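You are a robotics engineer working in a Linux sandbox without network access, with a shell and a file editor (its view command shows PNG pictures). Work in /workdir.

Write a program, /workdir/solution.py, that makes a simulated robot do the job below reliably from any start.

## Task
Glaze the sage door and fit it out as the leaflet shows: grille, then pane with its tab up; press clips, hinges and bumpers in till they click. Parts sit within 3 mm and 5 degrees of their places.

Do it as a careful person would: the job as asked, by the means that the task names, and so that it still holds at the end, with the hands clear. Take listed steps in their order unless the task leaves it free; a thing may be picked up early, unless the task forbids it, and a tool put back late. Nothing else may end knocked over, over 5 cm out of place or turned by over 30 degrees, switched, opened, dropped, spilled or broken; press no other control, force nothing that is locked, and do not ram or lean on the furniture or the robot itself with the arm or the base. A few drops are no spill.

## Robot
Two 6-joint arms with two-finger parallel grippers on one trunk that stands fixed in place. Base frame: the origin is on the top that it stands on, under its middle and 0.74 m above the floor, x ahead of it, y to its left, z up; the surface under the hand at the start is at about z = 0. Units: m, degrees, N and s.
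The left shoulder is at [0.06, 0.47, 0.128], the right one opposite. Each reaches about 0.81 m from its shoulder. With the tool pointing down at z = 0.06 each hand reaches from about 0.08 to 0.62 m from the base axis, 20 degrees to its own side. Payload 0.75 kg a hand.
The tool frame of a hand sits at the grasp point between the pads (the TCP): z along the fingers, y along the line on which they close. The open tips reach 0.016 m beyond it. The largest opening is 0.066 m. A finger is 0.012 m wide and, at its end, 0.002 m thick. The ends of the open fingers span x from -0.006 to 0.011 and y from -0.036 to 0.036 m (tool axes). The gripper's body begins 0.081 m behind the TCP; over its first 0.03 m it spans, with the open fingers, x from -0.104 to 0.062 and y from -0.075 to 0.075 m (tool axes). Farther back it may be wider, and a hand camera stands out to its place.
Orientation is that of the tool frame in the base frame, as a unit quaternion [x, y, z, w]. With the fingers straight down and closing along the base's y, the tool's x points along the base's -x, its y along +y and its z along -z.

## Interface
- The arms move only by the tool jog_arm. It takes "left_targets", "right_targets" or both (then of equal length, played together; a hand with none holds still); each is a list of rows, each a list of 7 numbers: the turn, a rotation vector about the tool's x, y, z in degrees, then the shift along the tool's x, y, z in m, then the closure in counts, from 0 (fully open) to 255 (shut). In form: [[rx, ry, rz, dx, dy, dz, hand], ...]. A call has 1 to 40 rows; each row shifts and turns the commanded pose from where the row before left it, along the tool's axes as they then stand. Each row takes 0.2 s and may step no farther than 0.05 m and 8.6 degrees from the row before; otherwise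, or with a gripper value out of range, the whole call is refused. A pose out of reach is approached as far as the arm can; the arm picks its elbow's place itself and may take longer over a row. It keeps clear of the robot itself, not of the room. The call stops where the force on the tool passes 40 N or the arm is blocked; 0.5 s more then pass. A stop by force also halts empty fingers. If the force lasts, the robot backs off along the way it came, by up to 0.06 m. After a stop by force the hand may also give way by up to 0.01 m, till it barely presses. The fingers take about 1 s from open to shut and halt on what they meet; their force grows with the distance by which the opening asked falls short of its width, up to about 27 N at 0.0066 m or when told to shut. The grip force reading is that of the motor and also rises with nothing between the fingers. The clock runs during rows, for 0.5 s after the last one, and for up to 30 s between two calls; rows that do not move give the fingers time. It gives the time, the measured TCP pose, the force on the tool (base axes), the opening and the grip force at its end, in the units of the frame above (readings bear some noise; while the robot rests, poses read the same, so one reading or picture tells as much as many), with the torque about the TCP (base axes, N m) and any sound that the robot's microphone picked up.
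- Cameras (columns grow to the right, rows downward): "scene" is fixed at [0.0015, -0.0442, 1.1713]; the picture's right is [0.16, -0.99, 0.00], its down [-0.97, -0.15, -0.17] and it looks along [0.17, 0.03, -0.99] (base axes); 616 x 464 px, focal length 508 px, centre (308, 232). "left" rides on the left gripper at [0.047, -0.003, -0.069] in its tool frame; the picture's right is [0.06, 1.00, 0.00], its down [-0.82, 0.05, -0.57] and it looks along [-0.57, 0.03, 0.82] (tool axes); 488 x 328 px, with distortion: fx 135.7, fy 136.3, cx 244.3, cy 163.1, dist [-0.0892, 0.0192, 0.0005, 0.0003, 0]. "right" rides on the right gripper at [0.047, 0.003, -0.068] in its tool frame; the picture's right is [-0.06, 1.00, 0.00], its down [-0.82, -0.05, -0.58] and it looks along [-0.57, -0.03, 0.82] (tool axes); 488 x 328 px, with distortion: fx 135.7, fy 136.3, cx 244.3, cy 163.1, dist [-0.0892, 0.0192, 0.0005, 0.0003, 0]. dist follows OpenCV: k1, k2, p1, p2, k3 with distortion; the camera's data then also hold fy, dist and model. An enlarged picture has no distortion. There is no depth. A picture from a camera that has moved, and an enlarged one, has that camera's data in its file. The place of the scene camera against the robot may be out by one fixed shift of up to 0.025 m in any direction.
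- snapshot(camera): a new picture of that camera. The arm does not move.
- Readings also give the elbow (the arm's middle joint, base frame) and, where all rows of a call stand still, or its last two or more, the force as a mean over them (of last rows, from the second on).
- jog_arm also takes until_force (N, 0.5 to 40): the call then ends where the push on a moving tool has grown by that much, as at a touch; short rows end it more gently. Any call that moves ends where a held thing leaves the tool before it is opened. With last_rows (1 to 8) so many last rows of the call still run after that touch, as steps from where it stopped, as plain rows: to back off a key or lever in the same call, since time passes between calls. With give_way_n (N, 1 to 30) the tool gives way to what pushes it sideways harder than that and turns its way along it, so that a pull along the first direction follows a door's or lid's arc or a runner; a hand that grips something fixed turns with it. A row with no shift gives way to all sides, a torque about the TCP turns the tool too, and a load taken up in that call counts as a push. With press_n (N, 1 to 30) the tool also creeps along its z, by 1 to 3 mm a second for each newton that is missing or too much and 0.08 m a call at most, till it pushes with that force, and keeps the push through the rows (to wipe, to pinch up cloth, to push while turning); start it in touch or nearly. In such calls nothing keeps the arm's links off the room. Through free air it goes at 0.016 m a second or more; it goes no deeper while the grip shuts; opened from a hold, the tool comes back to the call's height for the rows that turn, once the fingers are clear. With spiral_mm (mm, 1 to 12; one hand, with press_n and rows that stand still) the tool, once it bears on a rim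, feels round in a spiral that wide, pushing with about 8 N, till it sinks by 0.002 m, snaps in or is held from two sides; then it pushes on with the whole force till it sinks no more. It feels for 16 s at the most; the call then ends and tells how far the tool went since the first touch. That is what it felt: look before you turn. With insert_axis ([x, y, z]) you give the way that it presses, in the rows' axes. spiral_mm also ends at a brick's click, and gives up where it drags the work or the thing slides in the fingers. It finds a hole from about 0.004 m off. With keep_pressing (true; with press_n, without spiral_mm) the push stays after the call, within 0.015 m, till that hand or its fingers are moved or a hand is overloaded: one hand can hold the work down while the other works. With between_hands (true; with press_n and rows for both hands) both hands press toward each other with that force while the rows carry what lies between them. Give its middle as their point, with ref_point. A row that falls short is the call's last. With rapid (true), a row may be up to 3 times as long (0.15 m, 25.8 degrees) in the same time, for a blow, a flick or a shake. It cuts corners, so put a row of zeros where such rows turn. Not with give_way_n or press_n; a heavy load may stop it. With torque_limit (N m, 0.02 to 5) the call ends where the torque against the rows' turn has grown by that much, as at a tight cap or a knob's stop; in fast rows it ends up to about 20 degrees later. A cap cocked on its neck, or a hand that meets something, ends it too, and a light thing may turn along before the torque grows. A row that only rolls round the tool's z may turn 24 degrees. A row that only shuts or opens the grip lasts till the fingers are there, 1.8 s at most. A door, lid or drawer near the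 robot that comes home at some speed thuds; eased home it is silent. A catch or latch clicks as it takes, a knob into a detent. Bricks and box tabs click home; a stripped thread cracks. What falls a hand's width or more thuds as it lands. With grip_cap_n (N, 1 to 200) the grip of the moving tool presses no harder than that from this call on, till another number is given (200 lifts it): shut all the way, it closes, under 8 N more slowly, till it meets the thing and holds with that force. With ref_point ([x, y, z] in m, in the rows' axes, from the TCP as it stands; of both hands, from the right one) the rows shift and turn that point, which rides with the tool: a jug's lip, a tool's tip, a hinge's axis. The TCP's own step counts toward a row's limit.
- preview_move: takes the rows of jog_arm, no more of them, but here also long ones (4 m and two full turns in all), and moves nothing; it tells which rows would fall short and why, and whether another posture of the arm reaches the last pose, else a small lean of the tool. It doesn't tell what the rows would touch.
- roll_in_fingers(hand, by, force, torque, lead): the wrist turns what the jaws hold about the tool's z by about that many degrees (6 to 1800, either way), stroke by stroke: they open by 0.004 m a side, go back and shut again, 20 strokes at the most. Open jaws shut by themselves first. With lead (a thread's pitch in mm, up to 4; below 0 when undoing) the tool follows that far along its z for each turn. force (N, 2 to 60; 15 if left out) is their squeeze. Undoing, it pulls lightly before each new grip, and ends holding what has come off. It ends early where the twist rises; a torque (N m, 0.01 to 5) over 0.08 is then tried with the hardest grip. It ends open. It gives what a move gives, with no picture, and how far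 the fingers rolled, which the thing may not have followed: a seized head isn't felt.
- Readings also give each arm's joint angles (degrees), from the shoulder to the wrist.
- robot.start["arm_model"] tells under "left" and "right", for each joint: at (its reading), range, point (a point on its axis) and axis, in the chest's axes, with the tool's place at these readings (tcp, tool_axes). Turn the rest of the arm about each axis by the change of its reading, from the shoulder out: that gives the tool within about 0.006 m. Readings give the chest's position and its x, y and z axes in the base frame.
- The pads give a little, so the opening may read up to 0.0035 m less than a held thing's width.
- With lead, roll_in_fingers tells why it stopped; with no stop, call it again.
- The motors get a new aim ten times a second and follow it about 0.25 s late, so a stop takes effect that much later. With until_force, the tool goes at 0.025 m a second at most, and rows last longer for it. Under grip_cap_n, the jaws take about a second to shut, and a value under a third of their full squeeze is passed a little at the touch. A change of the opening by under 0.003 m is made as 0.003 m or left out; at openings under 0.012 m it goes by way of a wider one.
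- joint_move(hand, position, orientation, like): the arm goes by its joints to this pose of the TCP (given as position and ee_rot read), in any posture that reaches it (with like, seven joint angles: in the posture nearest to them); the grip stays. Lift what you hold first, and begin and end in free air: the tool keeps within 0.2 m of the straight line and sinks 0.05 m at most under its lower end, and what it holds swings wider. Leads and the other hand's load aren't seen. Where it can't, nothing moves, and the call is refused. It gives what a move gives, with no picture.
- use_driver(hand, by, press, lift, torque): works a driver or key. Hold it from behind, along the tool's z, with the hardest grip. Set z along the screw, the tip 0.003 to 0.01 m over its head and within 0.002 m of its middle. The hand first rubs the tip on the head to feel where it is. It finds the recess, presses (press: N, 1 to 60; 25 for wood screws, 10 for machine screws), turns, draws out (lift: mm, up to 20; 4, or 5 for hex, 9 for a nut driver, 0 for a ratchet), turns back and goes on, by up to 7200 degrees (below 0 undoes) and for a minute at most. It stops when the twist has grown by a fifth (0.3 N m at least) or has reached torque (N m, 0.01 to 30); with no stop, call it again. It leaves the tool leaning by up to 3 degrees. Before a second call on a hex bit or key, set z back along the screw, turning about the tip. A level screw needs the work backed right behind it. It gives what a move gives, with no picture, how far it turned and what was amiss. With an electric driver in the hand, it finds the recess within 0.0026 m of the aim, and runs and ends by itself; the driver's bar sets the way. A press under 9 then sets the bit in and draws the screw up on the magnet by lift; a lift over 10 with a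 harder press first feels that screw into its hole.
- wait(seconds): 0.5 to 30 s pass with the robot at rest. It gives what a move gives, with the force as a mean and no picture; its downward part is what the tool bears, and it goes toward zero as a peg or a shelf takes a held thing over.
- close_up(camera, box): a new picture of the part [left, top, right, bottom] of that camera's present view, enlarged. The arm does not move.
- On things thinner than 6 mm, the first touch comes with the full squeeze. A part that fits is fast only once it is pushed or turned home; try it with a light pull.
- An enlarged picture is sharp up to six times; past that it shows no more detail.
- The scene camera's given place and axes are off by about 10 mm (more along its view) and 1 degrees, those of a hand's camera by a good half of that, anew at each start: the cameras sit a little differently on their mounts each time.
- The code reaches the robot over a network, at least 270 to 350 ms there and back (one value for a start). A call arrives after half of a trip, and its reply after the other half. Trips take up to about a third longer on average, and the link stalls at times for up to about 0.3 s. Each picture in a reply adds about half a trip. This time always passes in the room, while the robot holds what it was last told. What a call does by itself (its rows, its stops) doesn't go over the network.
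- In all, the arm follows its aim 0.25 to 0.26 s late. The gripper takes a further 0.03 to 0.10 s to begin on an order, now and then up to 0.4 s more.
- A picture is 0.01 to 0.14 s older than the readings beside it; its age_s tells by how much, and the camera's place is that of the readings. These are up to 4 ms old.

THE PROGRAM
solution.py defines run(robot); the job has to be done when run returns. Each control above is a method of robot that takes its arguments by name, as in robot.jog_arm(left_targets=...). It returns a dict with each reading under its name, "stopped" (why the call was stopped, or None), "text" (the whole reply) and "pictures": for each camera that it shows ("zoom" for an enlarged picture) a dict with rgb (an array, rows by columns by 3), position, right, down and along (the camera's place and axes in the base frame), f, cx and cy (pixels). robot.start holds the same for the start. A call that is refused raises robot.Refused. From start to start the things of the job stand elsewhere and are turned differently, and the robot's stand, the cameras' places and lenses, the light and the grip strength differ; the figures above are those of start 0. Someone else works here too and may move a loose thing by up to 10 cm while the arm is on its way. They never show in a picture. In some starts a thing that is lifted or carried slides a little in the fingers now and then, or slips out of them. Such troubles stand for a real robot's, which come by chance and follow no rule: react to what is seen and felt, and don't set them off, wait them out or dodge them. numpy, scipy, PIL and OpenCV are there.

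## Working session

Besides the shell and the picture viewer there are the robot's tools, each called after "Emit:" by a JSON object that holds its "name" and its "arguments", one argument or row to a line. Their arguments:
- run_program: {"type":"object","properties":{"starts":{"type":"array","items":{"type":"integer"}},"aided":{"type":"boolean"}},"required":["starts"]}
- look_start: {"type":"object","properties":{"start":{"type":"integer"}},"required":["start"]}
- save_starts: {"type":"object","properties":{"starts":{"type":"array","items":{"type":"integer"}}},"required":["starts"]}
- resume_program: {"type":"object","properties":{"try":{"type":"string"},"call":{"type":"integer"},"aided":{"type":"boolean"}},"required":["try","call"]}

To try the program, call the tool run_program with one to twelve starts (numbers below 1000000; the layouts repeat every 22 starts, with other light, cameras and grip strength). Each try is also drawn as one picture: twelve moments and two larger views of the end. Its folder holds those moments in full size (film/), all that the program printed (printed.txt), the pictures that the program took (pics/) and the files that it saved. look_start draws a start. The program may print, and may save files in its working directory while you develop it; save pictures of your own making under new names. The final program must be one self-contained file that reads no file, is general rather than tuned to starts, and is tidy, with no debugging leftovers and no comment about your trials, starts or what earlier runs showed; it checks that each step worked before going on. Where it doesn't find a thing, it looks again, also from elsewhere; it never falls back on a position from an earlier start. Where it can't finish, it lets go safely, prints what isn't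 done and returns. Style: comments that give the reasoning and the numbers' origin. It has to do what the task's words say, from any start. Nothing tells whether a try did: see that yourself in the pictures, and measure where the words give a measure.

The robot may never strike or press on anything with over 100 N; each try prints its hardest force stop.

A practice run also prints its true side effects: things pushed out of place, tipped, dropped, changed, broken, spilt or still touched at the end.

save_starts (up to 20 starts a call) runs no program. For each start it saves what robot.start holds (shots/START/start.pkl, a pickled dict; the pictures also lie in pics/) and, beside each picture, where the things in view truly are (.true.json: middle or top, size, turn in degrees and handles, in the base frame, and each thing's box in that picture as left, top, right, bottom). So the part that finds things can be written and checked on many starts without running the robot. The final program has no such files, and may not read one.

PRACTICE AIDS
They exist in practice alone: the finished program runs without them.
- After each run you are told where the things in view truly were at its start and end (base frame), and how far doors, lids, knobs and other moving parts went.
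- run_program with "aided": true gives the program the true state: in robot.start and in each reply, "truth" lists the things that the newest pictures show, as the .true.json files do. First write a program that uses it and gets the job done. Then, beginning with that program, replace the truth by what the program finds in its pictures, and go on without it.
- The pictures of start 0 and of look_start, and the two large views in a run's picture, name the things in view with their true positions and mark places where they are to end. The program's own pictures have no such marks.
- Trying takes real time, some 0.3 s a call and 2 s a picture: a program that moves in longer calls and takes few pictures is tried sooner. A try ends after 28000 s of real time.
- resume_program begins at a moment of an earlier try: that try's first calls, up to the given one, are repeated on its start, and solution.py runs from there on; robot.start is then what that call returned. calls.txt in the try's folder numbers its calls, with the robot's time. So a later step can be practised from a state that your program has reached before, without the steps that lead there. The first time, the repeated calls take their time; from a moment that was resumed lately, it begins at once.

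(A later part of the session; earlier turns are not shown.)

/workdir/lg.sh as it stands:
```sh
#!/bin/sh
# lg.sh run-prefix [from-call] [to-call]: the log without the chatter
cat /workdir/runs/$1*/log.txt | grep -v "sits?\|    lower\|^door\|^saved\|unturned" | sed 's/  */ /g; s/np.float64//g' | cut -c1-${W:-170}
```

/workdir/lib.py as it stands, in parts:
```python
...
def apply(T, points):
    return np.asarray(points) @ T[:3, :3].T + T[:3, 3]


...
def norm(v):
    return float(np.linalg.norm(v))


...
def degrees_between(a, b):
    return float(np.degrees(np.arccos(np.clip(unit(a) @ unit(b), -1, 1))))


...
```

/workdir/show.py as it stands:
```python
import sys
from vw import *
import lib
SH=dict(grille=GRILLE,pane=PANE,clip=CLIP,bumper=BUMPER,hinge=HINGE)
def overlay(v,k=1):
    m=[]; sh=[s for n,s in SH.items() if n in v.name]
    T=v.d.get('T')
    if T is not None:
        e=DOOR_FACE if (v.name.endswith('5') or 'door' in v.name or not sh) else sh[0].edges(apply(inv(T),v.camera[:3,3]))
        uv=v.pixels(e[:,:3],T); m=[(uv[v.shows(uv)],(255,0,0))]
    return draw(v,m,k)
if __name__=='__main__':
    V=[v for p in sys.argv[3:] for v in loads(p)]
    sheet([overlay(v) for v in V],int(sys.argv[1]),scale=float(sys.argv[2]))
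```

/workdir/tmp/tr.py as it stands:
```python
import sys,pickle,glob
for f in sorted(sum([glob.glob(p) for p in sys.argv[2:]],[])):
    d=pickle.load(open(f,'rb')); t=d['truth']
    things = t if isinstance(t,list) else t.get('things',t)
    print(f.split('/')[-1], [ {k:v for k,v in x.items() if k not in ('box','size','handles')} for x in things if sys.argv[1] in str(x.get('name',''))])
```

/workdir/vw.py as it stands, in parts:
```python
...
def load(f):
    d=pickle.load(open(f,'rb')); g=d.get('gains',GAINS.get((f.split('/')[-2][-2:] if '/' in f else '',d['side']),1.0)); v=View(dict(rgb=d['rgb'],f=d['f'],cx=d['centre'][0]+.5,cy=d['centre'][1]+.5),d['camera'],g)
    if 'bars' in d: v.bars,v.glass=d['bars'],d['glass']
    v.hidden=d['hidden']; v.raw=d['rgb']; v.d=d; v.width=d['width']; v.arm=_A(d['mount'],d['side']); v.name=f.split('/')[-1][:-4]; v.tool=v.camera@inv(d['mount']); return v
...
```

View /workdir/tmp/a.png

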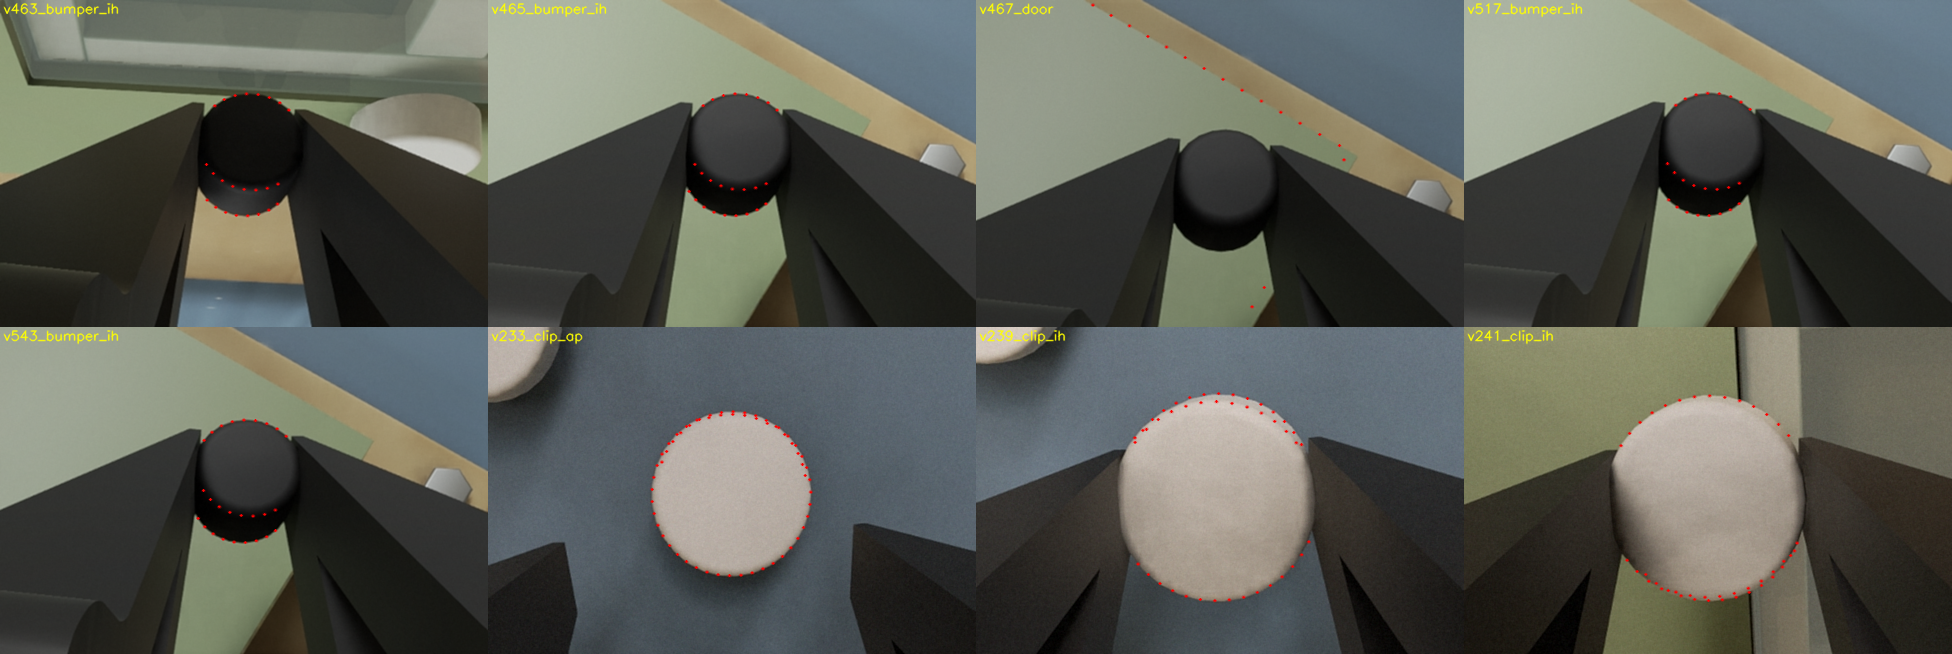

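```bash
cd /workdir; ./lg.sh 032_start76 | awk '/SEAT bumper .-103. -148/{f=1} f' | grep "LEG\|round it\|TROU\|gripped\|examined" | cut -c1-150 | head -40; for s in 73 68; do echo "== $s"; ./lg.sh 032_start$s | grep -B4 -A1 "TROUBLE" | cut -c1-150; done; for s in 67 73 76; do grep "stop=[^N]" runs/032_start$s/mycalls.txt | cut -c1-260; done;  python3 show.py 4 1 'runs/032_start76/v4[0-9]*_bumper_ap*' 'runs/032_start73/v*clip_ih*' >/dev/null; ls runs/032_start76/v4[0-9]*_bumper_ap*
```

```text
LEG bumper right 407 costs 1.044 1.440 [ 249.2 -324.7 8.2 -30. 180. 0. ] tilts [40, 48] w 0.013 to [ 300.7 -180.9 55.6 90. 92. 90. ] False
 round it 414 [ -0.93 -0.97 -11.05 1.58 -0.26 1.17] [ 3.6 -6.5 29.6]
TROUBLE 414 something keeps the fingers from the bumper
 examined bumper [((0.71), (0.61)), ((0.6), (0.72))] [ 249.3 -325.1 8.2 -173.4 179.1 82.6]
LEG bumper right 420 costs 4.231 1.440 [ 249.3 -325.1 8.2 -60. 180. 0. ] tilts [40, 48] w 0.013 to [ 300.7 -180.9 55.6 90. 92. 90. ] False
 round it 427 [ -0.66 -2.98 -10.75 1.63 -0.48 1.54] [ -0.9 -12.3 29.7]
TROUBLE 427 something keeps the fingers from the bumper
 examined bumper [((0.71), (0.59)), ((0.55), (0.71))] [ 249.2 -325. 8.3 -176.6 178.5 118.2]
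LEG bumper right 433 costs 7.181 1.440 [ 249.2 -324.9 8.3 -15. 180. 0. ] tilts [40, 48] w 0.013 to [ 300.7 -180.9 55.6 90. 92. 90. ] False
 round it 440 [ 0.12 -0.36 -12.2 1.24 0.83 0.91] [ 5.2 -4.3 27.2]
TROUBLE 440 something keeps the fingers from the bumper
 examined bumper [((0.74), (0.52)), ((0.53), (0.73))] [ 249.4 -325.3 9.1 179.1 178.6 109.2]
LEG bumper right 446 costs 11.028 1.440 [ 249.4 -325.2 9.1 -60. 180. 0. ] tilts [40, 48] w 0.013 to [ 300.7 -180.9 55.6 90. 92. 90. ] False
 round it 453 [ -0.68 -3.54 -10.6 1.55 -0.71 1.63] [ -1.5 -11.2 32.5]
TROUBLE 453 something keeps the fingers from the bumper
 examined bumper [((0.72), (0.49)), ((0.51), (0.72))] [ 249.5 -323.9 8.7 -176.5 179.7 123.3]
LEG bumper right 459 costs 14.001 1.440 [ 249.5 -323.9 8.7 -15. 180. 0. ] tilts [40, 48] w 0.013 to [ 300.7 -180.9 55.6 90. 92. 90. ] False
 round it 466 [ -0.1 0.43 -12.26 1.37 0.59 1.36] [ 4.3 -3.9 30.2]
TROUBLE 466 something keeps the fingers from the bumper
 examined bumper [((0.75), (0.47)), ((0.49), (0.68))] [ 249.4 -323.6 9.1 -178.5 178.6 108.4]
LEG bumper right 472 costs 12.505 4.754 [ 249.3 -323.5 9.1 105. 180. 0. ] tilts [25, 63] w 0.013 to [ 370.7 -181. 55.6 -90. 92. 90. ] False
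 round it 479 [ 1.41 1.6 -8.81 -0.7 0.67 0.97] [-1.3 -2.1 9.4]
TROUBLE 479 something keeps the fingers from the bumper
 examined bumper [((0.73), (0.45)), ((0.47), (0.69))] [ 249.4 -323. 8.6 -178.2 178.3 109.3]
LEG bumper right 485 costs 12.111 6.528 [ 249.4 -322.8 8.6 -30. 180. 0. ] tilts [30, 58] w 0.004 to [ 370.7 -181. 55.6 -90. 92. 90. ] False
 round it 492 [ 0.31 -0.54 -0.56 -0.06 0.05 0.31] [ 0. -1. -1.1]
 gripped 493 3.000 [-0.07 -0.27 -0.56 -0.13 -0.02 0.05]
 examined bumper [((0.86), (0.73)), ((0.74), (0.85))] [ 370. -179.6 54.1 -102.1 91.9 89.6]
LEG bumper right 506 costs 2.612 1.891 [ 370. -179.6 54.1 -90.4 92. 89.6] tilts [37, 55] w 0.013 to [ 232.7 -251.9 50. 135. 0. 0. ] True
 round it 513 [ 0.41 -0.47 -0.92 -0.05 -0.06 0.02] [ 0.2 0.4 -0.1]
 gripped 514 11.500 [ 0.15 -0.56 -1.11 0.05 -0.17 -0.03]
TROUBLE 518 the bumper isn't in the fingers as it was
 examined bumper [((0.83), (0.74)), ((0.74), (0.86))] [ 368.9 -185.6 53.8 -93.8 92. 86.9]
LEG bumper right 528 costs 2.733 1.891 [ 368.9 -185.6 53.8 -93.1 92. 86.9] tilts [37, 55] w 0.013 to [ 232.7 -251.9 50. 135. 0. 0. ] True
 round it 535 [ 0.32 0.1 -0.83 0.14 -0.09 -0.19] [1.7 2.8 2.2]
 gripped 536 11.500 [ 0.23 0.65 -1.01 0.13 -0.19 0.06]
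== 73
 approach 220 0.707 0.740 [ 0.29 -0.04 -0.16 0.36 -2.68 0.27]
 round it 224 [-0.71 -1.27 -0.01 0.19 -0.03 -0.16] [ 0.5 -2.2 0.9]
 gripped 225 22.100 [-0.71 -1.17 0.09 0.19 -0.03 -0.16]
 in hand 227 0.512 0.721 [ 0.25 -0.15 0.08 0.05 -2.21 0. ] w 22.100
TROUBLE 228 the left arm met something on its way
 examine clip 233 0.420 0.444 [356.7 221.9 77. 3.2 1.2 119.9]
--
 peck 351 [ 1.46 2.28 -0.47] [ 0.13 0.62 -0.35] [-0.1 0.1 5.3] 
 peck 354 [ 0.99 1.65 -0.39] [ 0.29 0.52 -0.06] [-1.2 -1.9 2.8] 
 peck 357 [ 1.56 2.25 -0.59] [ 0.44 0.5 -0.1 ] [1.1 1.2 3.3] 
 in hand 360 0.180 0.318 [ 1.28 -0.14 -1.5 0.05 -9.89 0. ] w 21.700
TROUBLE 360 the clip isn't in the fingers as it was
 examine clip 367 0.883 0.810 [ 168.2 -351.7 7.8 -120.3 39.1 -132. ]
== 68
 approach 144 0.991 0.991 [-0.52 0.3 0.35 -0.02 -0.07 0.01]
 approach 146 0.982 0.982 [-0.1 0.09 -0.22 0.08 -0.07 -0.01]
 round it 149 [ 0.66 0.52 -0.77 -0.17 -0.05 0.06] [ 1.8 -1.5 0.6]
 gripped 150 13.000 [ 0.67 0.51 -0.77 -0.17 0.07 -0.05]
TROUBLE 151 the grille didn't come up
 examine grille 156 0.860 0.860 [ 289. 313.4 29.7 175.1 0.3 -157.5]
158 jog_arm {'left_targets': 4, 'until_force': 1.5} t=368.6 p=[0.3365, 0.1019, 0.0796] F=[-1.1, 1.5, 0.0] w=0.001 g=33.0 stop=stopped in row 3 (left hand): the force on the tool changed by as much as was asked; the commanded pose now lies on the row's line, as
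176 jog_arm {'right_targets': 40} t=406.5 p=[0.2556, -0.2497, 0.1379] F=[-2.0, -1.9, 0.6] w=0.0 g=23.6 stop=stopped in row 6 (right hand): the held thing left the tool; the commanded pose is now the measured one {"right joints allow a turn about the tool's z o
581 jog_arm {'left_targets': 7} t=1320.7 p=[0.2287, 0.3856, 0.0247] F=[-1.1, 0.4, 8.7] w=0.0246 g=0.1 stop=stopped in row 7 (left hand): the force on the tool passed its limit at 40 N (the readings are from after the stop); the commanded pose is now the measur
228 jog_arm {'left_targets': 16} t=562.6 p=[0.3624, 0.2161, 0.0994] F=[-0.4, 0.8, 0.6] w=0.0 g=25.3 stop=stopped in row 16 (left hand): the held thing left the tool; the commanded pose is now the measured one {"left joints allow a turn about the tool's z of": 
571 jog_arm {'right_targets': 8} t=1300.8 p=[0.4329, -0.0185, 0.0894] F=[-2.6, -3.1, -0.2] w=0.0 g=0.0 stop=stopped in row 7 (right hand): the force on the tool passed its limit at 40 N (the readings are from after the stop); the commanded pose is now the meas
175 jog_arm {'left_targets': 4, 'until_force': 1.5} t=447.1 p=[0.3358, -0.0944, 0.0719] F=[-1.9, 3.6, -2.0] w=0.0011 g=29.1 stop=stopped in row 3 (left hand): the force on the tool changed by as much as was asked; the commanded pose now lies on the row's line,
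479 jog_arm {'right_targets': 7} t=1151.2 p=[0.2501, -0.3382, 0.0192] F=[-1.3, -2.1, 9.4] w=0.0255 g=1.6 stop=stopped in row 7 (right hand): the force on the tool passed its limit at 42 N (the readings are from after the stop); the commanded pose is now the me
runs/032_start76/v409_bumper_ap.pkl
runs/032_start76/v411_bumper_ap.pkl
runs/032_start76/v422_bumper_ap.pkl
runs/032_start76/v424_bumper_ap.pkl
runs/032_start76/v435_bumper_ap.pkl
runs/032_start76/v437_bumper_ap.pkl
runs/032_start76/v448_bumper_ap.pkl
runs/032_start76/v450_bumper_ap.pkl
runs/032_start76/v461_bumper_ap.pkl
runs/032_start76/v463_bumper_ap.pkl
runs/032_start76/v474_bumper_ap.pkl
runs/032_start76/v476_bumper_ap.pkl
runs/032_start76/v487_bumper_ap.pkl
runs/032_start76/v489_bumper_ap.pkl
```

```bash
cd /workdir; python3 show.py 4 1 'runs/032_start76/v41[18]*' 'runs/032_start76/v420*' 'runs/032_start76/v476*' 'runs/032_start73/v3[3-6]*clip_ih*' 'runs/032_start73/v3[3-6]*door*' ; sed -n 150,152p runs/032_start68/mycalls.txt | cut -c1-330; ./lg.sh 032_start73 | awk '/^LEG clip right 3[23]/{f=1} /TROUBLE 360/{f=0} f' | cut -c1-130 | head -20; ./lg.sh 032_start73 | grep -A3 -B3 "push.* 57[0-3]"; python3 tmp/tr.py clip 'runs/032_start73/v3[3-6]*clip_ih*' | sed "s/'name': '[a-z ]*', //g; s/, 'foot_top_z[^}]*//g"
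```

```text
150 jog_arm {'left_targets': 1} t=358.8 p=[0.2872, 0.3081, 0.039] F=[1.4, -1.2, -0.3] w=0.013 g=33.1 stop=None {'left_mean force': [1.16, -1.12, 0.01], 'right_mean force': [0.1, -0.05, -0.31], "left joints allow a turn about the tool's z of": [20.0, -320.0]}
151 jog_arm {'left_targets': 6} t=360.9 p=[0.2863, 0.3084, 0.0685] F=[0.0, -0.6, -0.8] w=0.0 g=23.0 stop=stopped in row 6 (left hand): the held thing left the tool; the commanded pose is now the measured one {"left joints allow a turn about the tool's z of": [20.0, -320.0], 'stopped in row 6 (left hand)': 'the held thing left th
152 jog_arm {'left_targets': 5} t=362.8 p=[0.2853, 0.3091, 0.0778] F=[1.0, 0.1, -0.2] w=0.0 g=22.3 stop=None {"left joints allow a turn about the tool's z of": [20.0, -320.0]}
 in 561 [-0.03 -0.39 1.44 0.34 -0.32 0.11]
 before press right 565 10.000 0.675 [-0.65 0.22 -1.32 -2.53 -1.07 0.79]
 push 24 569 [ 6.3 9.86 15.14] [434.33 -4.18 75.79] 
 push 30 570 [ 1.47 5.23 23.08] [433.5 -5.64 75.66] 
SEAT bumper [-103. 148.]
LEG bumper right 572 costs 0.002 0.003 [ 355.8 -400. 6.6 -127.5 92. -127.5] tilts [2, 2] w 0.013 to [299.7 19.7 55.6 45.4 92. 45.4] False
 approach 574 0.807 0.744 [-0.76 -0.24 -0.73 0.03 -0.41 -0.02]
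v333_clip_ih.pkl [{'centre': [0.336, -0.029, 0.05], 'yaw': 10.0, 'tilt': 0}, {'centre': [0.335, 0.22, 0.05], 'yaw': 61.0, 'tilt': 0}, {'centre': [0.415, 0.096, 0.05], 'yaw': 29.0, 'tilt': 0}, {'centre': [0.262, 0.068, 0.072], 'yaw': 79.0, 'tilt': 24}]
v360_clip_ih.pkl [{'centre': [0.336, -0.029, 0.05], 'yaw': 10.0, 'tilt': 0}, {'centre': [0.335, 0.22, 0.05], 'yaw': 61.0, 'tilt': 0}, {'centre': [0.415, 0.096, 0.05], 'yaw': 29.0, 'tilt': 0}, {'centre': [0.261, 0.068, 0.071], 'yaw': 77.0, 'tilt': 40}]
```

View /workdir/tmp/a.png

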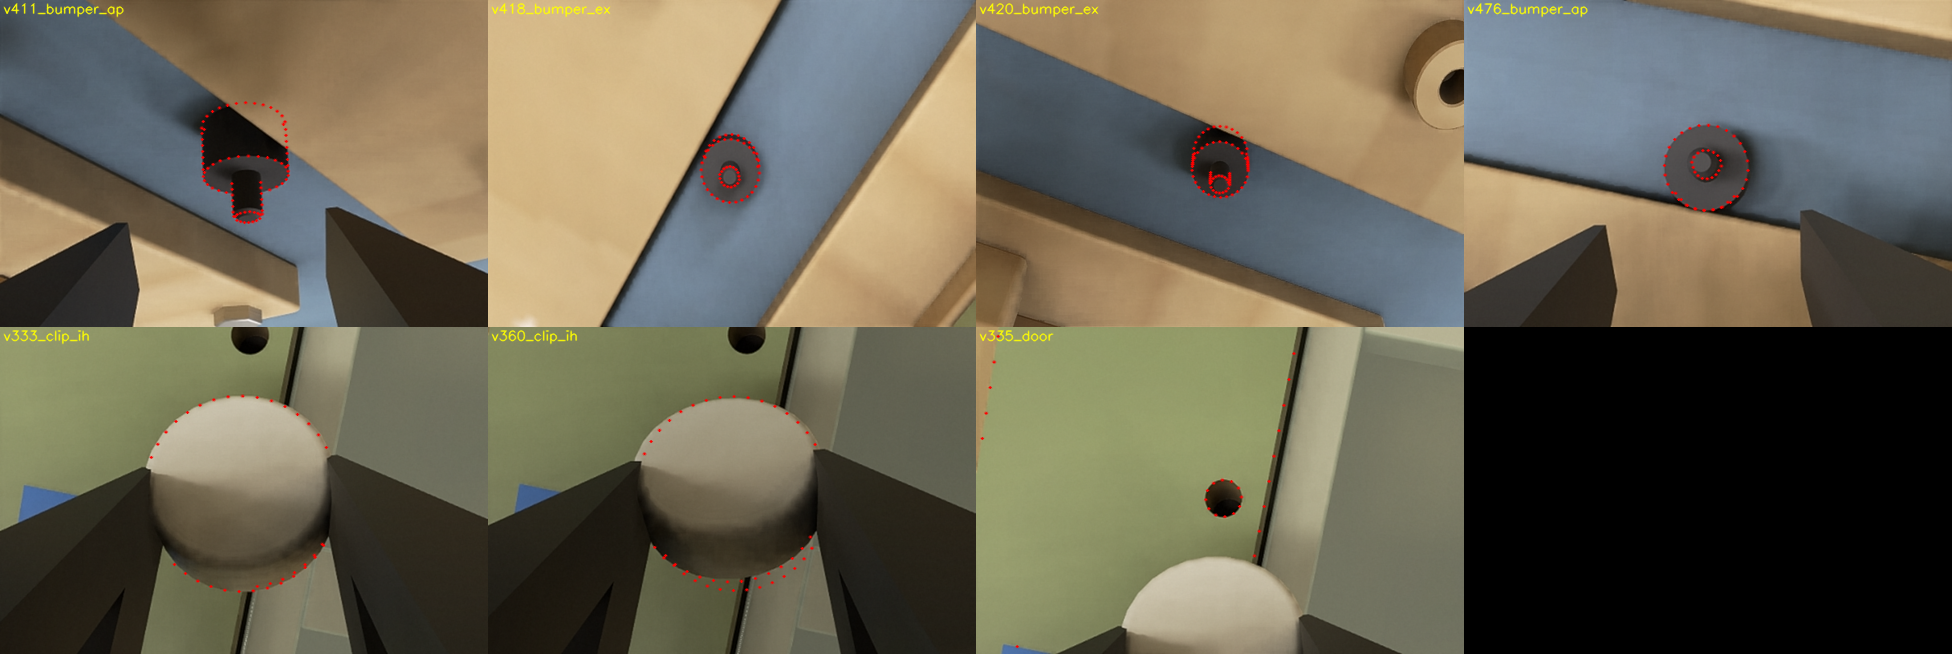

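```bash
cd /workdir; cat runs/032_start73/log.txt | awk '/^LEG clip right 3[0-3]/{f=1} /TROUBLE 360/{f=0} f' | grep -v "    lower" | sed 's/  */ /g' | cut -c1-150 | head -24; ls runs/032_start73/v3[0-3]*; python3 show.py 4 1 'runs/032_start73/v3[12]*clip_[ai]*' 'runs/032_start73/v33[0-3]*clip*';  python3 tmp/tr.py clip 'runs/032_start73/v3[12]*clip_[ai]*' 'runs/032_start73/v33[0-3]*clip*' | sed "s/'name': '[a-z ]*', //g; s/, 'foot_top_z[^}]*//g; s/{'centre': [^]]*0.05], 'yaw[^}]*}//g"
```

```text
runs/032_start73/v301_clip_ap.pkl
runs/032_start73/v303_clip_ap.pkl
runs/032_start73/v309_clip_ih.pkl
runs/032_start73/v311_clip_ih.pkl
runs/032_start73/v313_door.pkl
runs/032_start73/v333_clip_ih.pkl
runs/032_start73/v335_door.pkl
v311_clip_ih.pkl [, , , {'centre': [0.263, 0.07, 0.075], 'yaw': 79.0, 'tilt': 6}]
v333_clip_ih.pkl [, , , {'centre': [0.262, 0.068, 0.072], 'yaw': 79.0, 'tilt': 24}]
```

View /workdir/tmp/a.png

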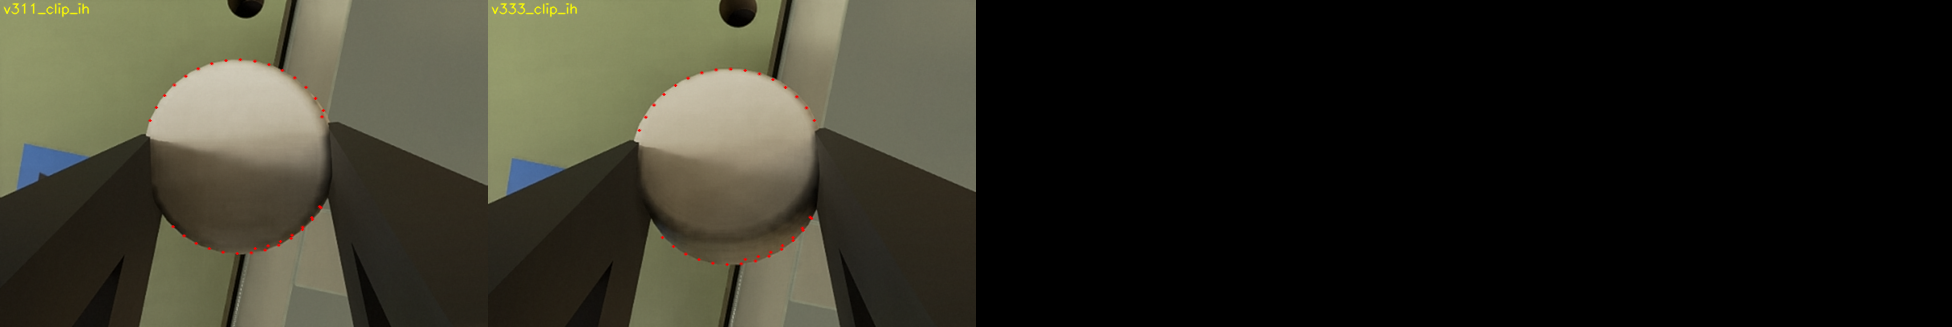

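```bash
cd /workdir; cat runs/032_start73/log.txt | awk '/^LEG clip right 29/{f=1} /TROUBLE 360/{f=0} f' | grep -v "    lower" | sed 's/  */ /g' | cut -c1-150 | head -22; python3 show.py 4 1 'runs/032_start73/v30[139]*clip_[ai]*';  python3 tmp/tr.py clip 'runs/032_start73/v30[139]*clip_[ai]*' | sed "s/'name': '[a-z ]*', //g; s/, 'foot_top_z[^}]*//g; s/{'centre': [^]]*0.05], 'yaw[^}]*}//g"
cat > tmp/t_tilt.py <<'E'
import glob,re
from vw import *
for kind,name in ((clip,'glazing clip'),(bumper,'stem bumper')):
  out=[]
  for run in sorted(glob.glob('runs/032_start*')):
    for f in sorted(glob.glob(run+'/v*_%s_ih.pkl'%kind.name)):
        d=pickle.load(open(f,'rb')); m=apply(d['T'],kind.middle)
        c=[x for x in d['truth'] if x['name']==name and norm(np.array(x['centre'])-m)<.008]
        if not c: continue
        est=degrees_between(d['T'][:3,2],Z)
        if est>30: continue
        los=degrees_between(m-d['camera'][:3,3],-d['T'][:3,2])
        out.append('%s/%d los%.0f est%.0f true%d'%(run[-2:],d['n'],los,est,c[0]['tilt']))
  print(kind.name,len(out)); print('; '.join(o for o in out if int(o.split('true')[1])>2 or int(o.split('est')[1].split()[0])>2))
E
python3 tmp/t_tilt.py
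```

```text
LEG clip right 299 costs 0.585 0.562 [ 166.7 -353.6 9.1 45. 0. 0. ] tilts [30, 30] w 0.024 to [255.5 96.2 50. -75. 0. 0. ] True
 approach 301 0.884 0.922 [ 0.24 0.04 -0.41 -0.78 0.77 0. ]
 approach 303 0.908 0.885 [-0.15 -0.34 -0.22 -0.44 0.17 0. ]
 round it 306 [-0.99 0.4 -0.53 -0.1 -0.26 -0.12] [-0.3 -0.5 -0.5]
 gripped 307 21.800 [-1.05 0.33 -0.57 -0.1 -0.26 -0.12]
 in hand 309 0.696 0.795 [ 0.42 0.04 0.6 -0.04 -3.05 -0. ] w 21.800
 unturned 0.747 0.857 [-0.02 0.02 -0.09 -0. 0. 0. ]
 in hand 311 0.355 0.667 [-0.58 -0.14 -0.81 -0.02 -2.4 0. ] w 21.800
 unturned 0.374 0.703 [-0.88 -0.18 -1.14 0. -0. -0. ]
 door 313 0.976 206 [0.48 0.36 0.04]
 hole 1.000 12 [0.55 0.37 0.04]
 lined up 315 [ 0.92 -0.33 10.03 -0.22 -0.4 -0.04]
 peck 317 [ 0.76 1.46 -0.34] [ 0.31 0.46 -0.07] [-2.3 -5.5 3.1] 
 peck 320 [ 0.85 2.89 -0.47] [ 0.33 0.79 -0.15] [ 0. -0.5 4.3] 
 peck 323 [ 0.76 3.08 -0.67] [ 0.31 0.77 -0.24] [-0.2 -0.4 5.2] 
 peck 326 [-0.21 2.24 -1.35] [ 0.11 0.48 -0.18] [-1.6 -2.8 3.3] 
 peck 329 [-1.37 3.21 -3.02] [ 0.33 0.61 -0.07] [-0.3 0.5 1.2] 
 down 330 [-3.7 0.15 3.97 0.5 0.92 -0.2 ] [ 0. -0.6 5.2]
 in hand 333 0.414 0.733 [ 1.89 -0.14 0.37 -0.07 -19.68 -0.01] w 21.800
 unturned 0.308 0.528 [ 0.73 0.16 1.28 -0. 0. 0. ]
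 door 335 0.972 176 [ 0.32 -0.4 0.1 ]
 hole 1.000 12 [ 0.44 -0.36 0.1 ]
v301_clip_ap.pkl [, , , {'centre': [0.163, -0.354, 0.009], 'yaw': -158.0, 'tilt': 0}]
v303_clip_ap.pkl [, , , {'centre': [0.163, -0.354, 0.009], 'yaw': -158.0, 'tilt': 0}]
v309_clip_ih.pkl [, , , {'centre': [0.164, -0.353, 0.039], 'yaw': -158.0, 'tilt': 1}]
clip 101
68/219 los23 est6 true1; 70/190 los9 est0 true3; 70/192 los9 est1 true3; 70/250 los6 est7 true1; 71/239 los11 est0 true4; 71/241 los8 est19 true4; 71/282 los5 est1 true3; 72/281 los7 est1 true4; 72/283 los7 est1 true4; 73/227 los26 est1 true3; 73/246 los26 est12 true0; 73/248 los26 est0 true12; 73/311 los5 est1 true6; 73/333 los5 est1 true24; 73/360 los12 est11 true40
bumper 37
67/441 los72 est14 true1; 71/442 los83 est2 true3; 71/576 los84 est5 true4; 72/514 los70 est19 true0; 76/518 los86 est5 true2; 77/499 los91 est3 true1
```

View /workdir/tmp/a.png

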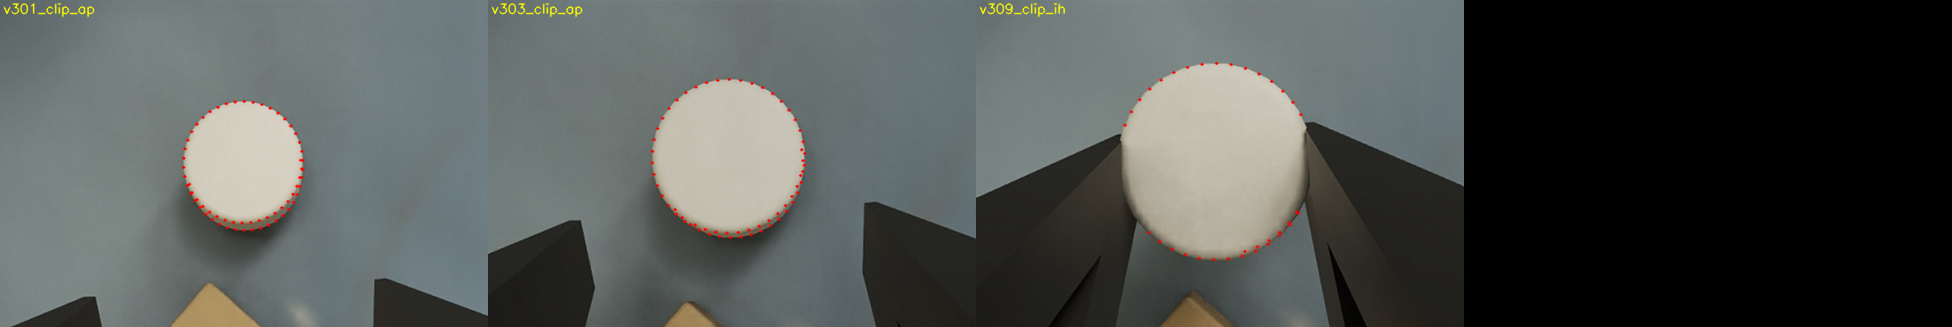

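```bash
cd /workdir; cat src/g_cell.py src/d_room.py; cat expr.py tmp/ed.py
```

```text
# ---------------------------------------------------------------- setting up

# Looks at the door that show up each joint's error: the spot looked at (x, and y toward the
# arm's own side), the fingertips' distance from it, yaw toward the other arm, and tilt.
DOOR_LOOKS = [(0.00, 0.06, 0.15, 20, 0), (-0.02, 0.08, 0.12, 50, 0), (0.02, 0.10, 0.10, 95, 0),
              (-0.06, 0.11, 0.09, -20, 0), (-0.04, 0.08, 0.09, -75, 0), (-0.03, 0.00, 0.09, 65, 30),
              (0.04, 0.11, 0.09, 40, -20), (-0.07, 0.12, 0.08, 5, 35), (0.06, 0.10, 0.08, 150, 0)]


def viewpoint(at, distance, yaw, tilt=0.0):
    """The tool pose that shows a spot just clear of the fingertips."""
    return hand_pose(at, yaw, tilt) @ shift(-0.02, 0, -distance)


class Cell:
    """The two arms, calibrated against the door, and the room round them."""

    def __init__(self, robot):
        self.room = Room()
        self.arms = self.left, self.right = [Arm(robot, side, self.room) for side in ("left", "right")]
        self.calibration = Calibration(self.arms, np.eye(4))

    @property
    def door(self):
        return self.calibration.door

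    def park(self, arm):
        arm.travel(hand_pose((0.34, arm.shoulder[1], 0.22), 0))

    def parked(self, arm):
        return abs(arm.pose[1, 3] - arm.shoulder[1]) < 0.04 and arm.pose[2, 3] > 0.2

    def use(self, arm):
        """Clears the other arm out of this one's way."""
        for other in self.arms:
            if other is not arm and not self.parked(other):
                self.park(other)
        return arm

    def look_from(self, arm, at, distance, yaw=None, tilt=0.0):
        """Goes where the camera sees this spot, as near to this yaw and tilt as the arm safely can."""
        yaw = heading(at - arm.shoulder) if yaw is None else yaw
        changes = [(a, b) for a in range(-180, 180, 20) for b in range(-40, 41, 10)]
        for a, b in sorted(changes, key=lambda change: abs(change[0]) / 5 + abs(change[1])):
            T = viewpoint(at, distance, yaw + a, tilt + b)
            q = arm.aim(T)
            sight = at + np.outer(np.arange(0.014, 0.07, 0.004), unit((T @ arm.mount())[:3, 3] - at))
            if arm.margin(q) > 3 and arm.clear_at(q) and self.room.gap(sight, only=["door"]) > 0.003:
                return self.use(arm).travel(T)
        raise OutOfReach(f"the {arm.side} arm can't look there")

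    def measure_fingers(self, arm):
        for width, box in ((0.034, (199, 110, 289, 170)), (0.012, (203, 112, 285, 167)), (OPEN, (174, 100, 314, 194))):
            arm.grip(width)
            view = arm.look(box=box)
            fit = fit_fingers(view)
            if fit.share > 0.6:
                self.calibration.add(view, fit, fingers=True)
        if not any(sighting[0] is arm for sighting in self.calibration.sightings):
            raise Trouble(f"the {arm.side} camera doesn't show its fingers")

    def find_door(self):
        for arm, y, yaw in ((self.left, 0.08, -30), (self.right, -0.08, 30), (self.left, 0.2, -70), (self.right, -0.2, 70)):
            self.look_from(arm, np.array([0.3, y, DOOR_TOP]), 0.2, yaw)
            view = arm.look(box=(64, 0, 424, 242))
            T, score = search_frame(view, sage(view), door_pattern, shift(0.32, 0, DOOR_TOP), (0.12, 0.25), range(-24, 25, 4))
            if score > 0.35:
                self.calibration.door = T
                self.fence_door()
                # The leaflet stands at least 16 mm behind the jig, somewhere along it.
                return self.fence_leaflet(T @ shift(JIG_HALF[0] + 0.016, -0.04, -DOOR_TOP), 0.31)
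        raise Trouble("the door is not to be seen")

    def fence_door(self):
        (a, b), (c, d), low = DOOR_HALF, JIG_HALF, (-DOOR_TOP, -0.008)
        stops = [((-a - 0.018, -a), (-0.05, 0.05), low), ((a, a + 0.018), (-0.05, 0.05), low),
                 ((-0.05, 0.05), (-b - 0.018, -b), low), ((-0.05, 0.05), (b, b + 0.018), low)]
        self.room.put("jig", self.door, stops + [((-c, c), (-d, d), (-DOOR_TOP, JIG_TOP - DOOR_TOP))])
        self.room.put("door", self.door, FRAME)

    def fence_leaflet(self, foot, half):
        """Its face is 0.32 m high and leans back by 33 degrees."""
        self.room.put("leaflet", foot @ turn(Y, 33), [((0, 0.1), (-half, half), (0, 0.32))])

    def find_leaflet(self):
        """Frees the room on either side of the leaflet, where parts may lie."""
        guess = self.door @ shift(JIG_HALF[0] + 0.055, -0.035, -DOOR_TOP)
        self.look_from(self.right, guess[:3, 3] + 0.03 * X, 0.3, 0, 25)
        view = self.right.look(box=(54, 0, 434, 255))
        foot, score = search_frame(view, 100 * greyness(view), leaflet_pattern, guess, (0.048, 0.128), range(-10, 11, 2))
        say('leaflet', score, (foot[:3, 3] + 0.096 * foot[:3, 0]) * 1e3, heading(foot[:3, 0]) - 90); keep(view, 'leaflet', T=foot)   #dev
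        if score > 0.5:
            self.fence_leaflet(foot @ shift(-0.008, 0, 0), 0.225)

    def sight_door(self, view, rough=False):
        """Improves the calibration by this view, if it shows the door well."""
        fit = fit_door(view, self.door, rough)
        good = fit.share > (0.8 if rough else 0.6) and fit.count > 60
        if good:
            view.arm.balances.append(white_balance(view, fit.T))
            self.calibration.add(view, fit)
            self.fence_door()
        return good

    def calibrate(self, arm):
        own = np.sign(arm.shoulder[1])
        seen = 0
        for x, y, distance, yaw, tilt in DOOR_LOOKS * 2:
            self.look_from(arm, apply(self.door, (x, y * own, 0)), distance, -yaw * own, tilt)
            seen += self.sight_door(arm.look(), rough=True)
            if seen == len(DOOR_LOOKS):
                return
        if seen < 6:
            raise Trouble(f"the {arm.side} camera doesn't make out the door")

    def set_up(self):
        for arm in self.arms:
            self.park(arm)
            self.measure_fingers(arm)
        self.find_door()
        for arm in self.arms:
            self.calibrate(arm)
        self.find_leaflet()


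# ---------------------------------------------------------------- keeping clear

TIP = np.array([0.0035, 0.0, 0.0158])   # the middle of the fingertips in the tool frame
# The hand's shape, measured in pictures of one hand by the other's camera.
# Cuts through a finger: z, then the range of x, then the range of y from the gripping face.
FINGER_CUTS = np.array([(0.0158, -0.0015, 0.0085, 0.0, 0.002), (-0.0242, -0.0156, 0.0163, 0.004, 0.020),
                        (-0.0550, -0.0270, 0.0300, 0.006, 0.029), (-0.0810, -0.0200, 0.0220, 0.008, 0.030)])
# Lines across the body: x, z and half their length along y. Rail, camera, and the block opposite.
BODY = np.array([(x, y, z) for x, z, half in
                 ((-36, -81, 75), (30, -81, 75), (-36, -105, 75), (30, -105, 75), (54, -72, 8), (62, -86, 8),
                  (-60, -100, 23), (-90, -87, 23), (-103, -93, 23), (-111, -118, 23), (-72, -138, 23))
                 for y in np.linspace(-half, half, 2 + half // 12)]) / 1000


@functools.lru_cache
def finger_shape(width):
    """Points on the outside of both fingers, in the tool frame, closest together near the tips."""
    behind = TIP[2] - np.r_[0:30:2.5, 30:60:5, 60, 75, 90] / 1000
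    cuts = np.array([np.interp(-behind, -FINGER_CUTS[:, 0], column) for column in FINGER_CUTS.T]).T
    return np.array([(x, side * (width / 2 + y), z) for z, x0, x1, *ys in cuts
                     for x in (x0, (x0 + x1) / 2, x1) for y in ys for side in (-1, 1)])


class Room:
    """What stands about, as boxes under names: a pose and three half sizes each."""

    def __init__(self):
        self.boxes = {}
        self.put("table", np.eye(4), [((-2, 2), (-2, 2), (-1, 0))])
        self.put("pole", np.eye(4), [((-0.07, 0.03), (-0.035, 0.035), (0, 1)), ((-0.05, 0.05), (-0.05, 0.05), (0, 0.03))])
        # Each arm stands on a plate with cut corners and a narrower block: half sizes and heights.
        steps = [(0.104, 0.052, 0.025), (0.052, 0.104, 0.025), (0.08, 0.08, 0.025),
                 (0.085, 0.045, 0.09), (0.045, 0.085, 0.09), (0.066, 0.066, 0.09)]
        self.put("arms' feet", shift(0.06, 0, 0), [((-0.2, a), (y - b, y + b), (0, top))
                                                   for a, b, top in steps for y in (-0.47, 0.47)])

    def put(self, name, T, boxes):
        """Each box is three ranges along the axes of pose T."""
        self.boxes[name] = [(inv(T @ shift(np.mean(ranges, 1))), np.ptp(ranges, axis=1) / 2) for ranges in boxes]

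    def gap(self, points, skip=(), only=None):
        """The least distance from the points to any box; below 0 inside one."""
        points = np.atleast_2d(points)
        middle = (points.min(0) + points.max(0)) / 2
        names = self.boxes if only is None else only
        boxes = [box for name in names if name not in skip for box in self.boxes.get(name, [])]
        if not boxes:
            return np.inf
        into, half = (np.array(column) for column in zip(*boxes))
        near = np.linalg.norm(np.maximum(abs(into[:, :3, :3] @ middle + into[:, :3, 3]) - half, 0), axis=1)
        near = near < near.min() + norm(np.ptp(points, axis=0)) + 1e-6
        out = abs(points @ into[near, :3, :3].transpose(0, 2, 1) + into[near, None, :3, 3]) - half[near, None]
        return float((np.sqrt((np.maximum(out, 0) ** 2).sum(2)) + np.minimum(out.max(2), 0)).min())
RESUME = None
def run(robot):
    robot = Spy(robot); t0 = time.process_time()
    job = load_state(robot, RESUME) if RESUME else Job(robot)
    try:
        job.work()
    except Exception:
        say(traceback.format_exc()); print(traceback.format_exc()[-300:])
    try:
        for arm in job.arms: job.park(arm)
    except Exception:
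        say(traceback.format_exc())
    left = [seat.kind.name for seat in job.seats if not seat.part]
    print("Not in place: " + ", ".join(left) if left else "All parts are in place.", robot.n, 'calls', round(time.process_time() - t0), 's cpu')
def sub(p,a,b,cnt=1):
    p='/workdir/'+p; s=open(p).read(); assert a in s,(p,a); open(p,'w').write(s.replace(a,b) if cnt==0 else s.replace(a,b,cnt))
def between(p,a,b,new):
    p='/workdir/'+p; s=open(p).read(); i=s.index(a); j=s.index(b,i) if b else len(s); open(p,'w').write(s[:i]+new+s[j:])
```

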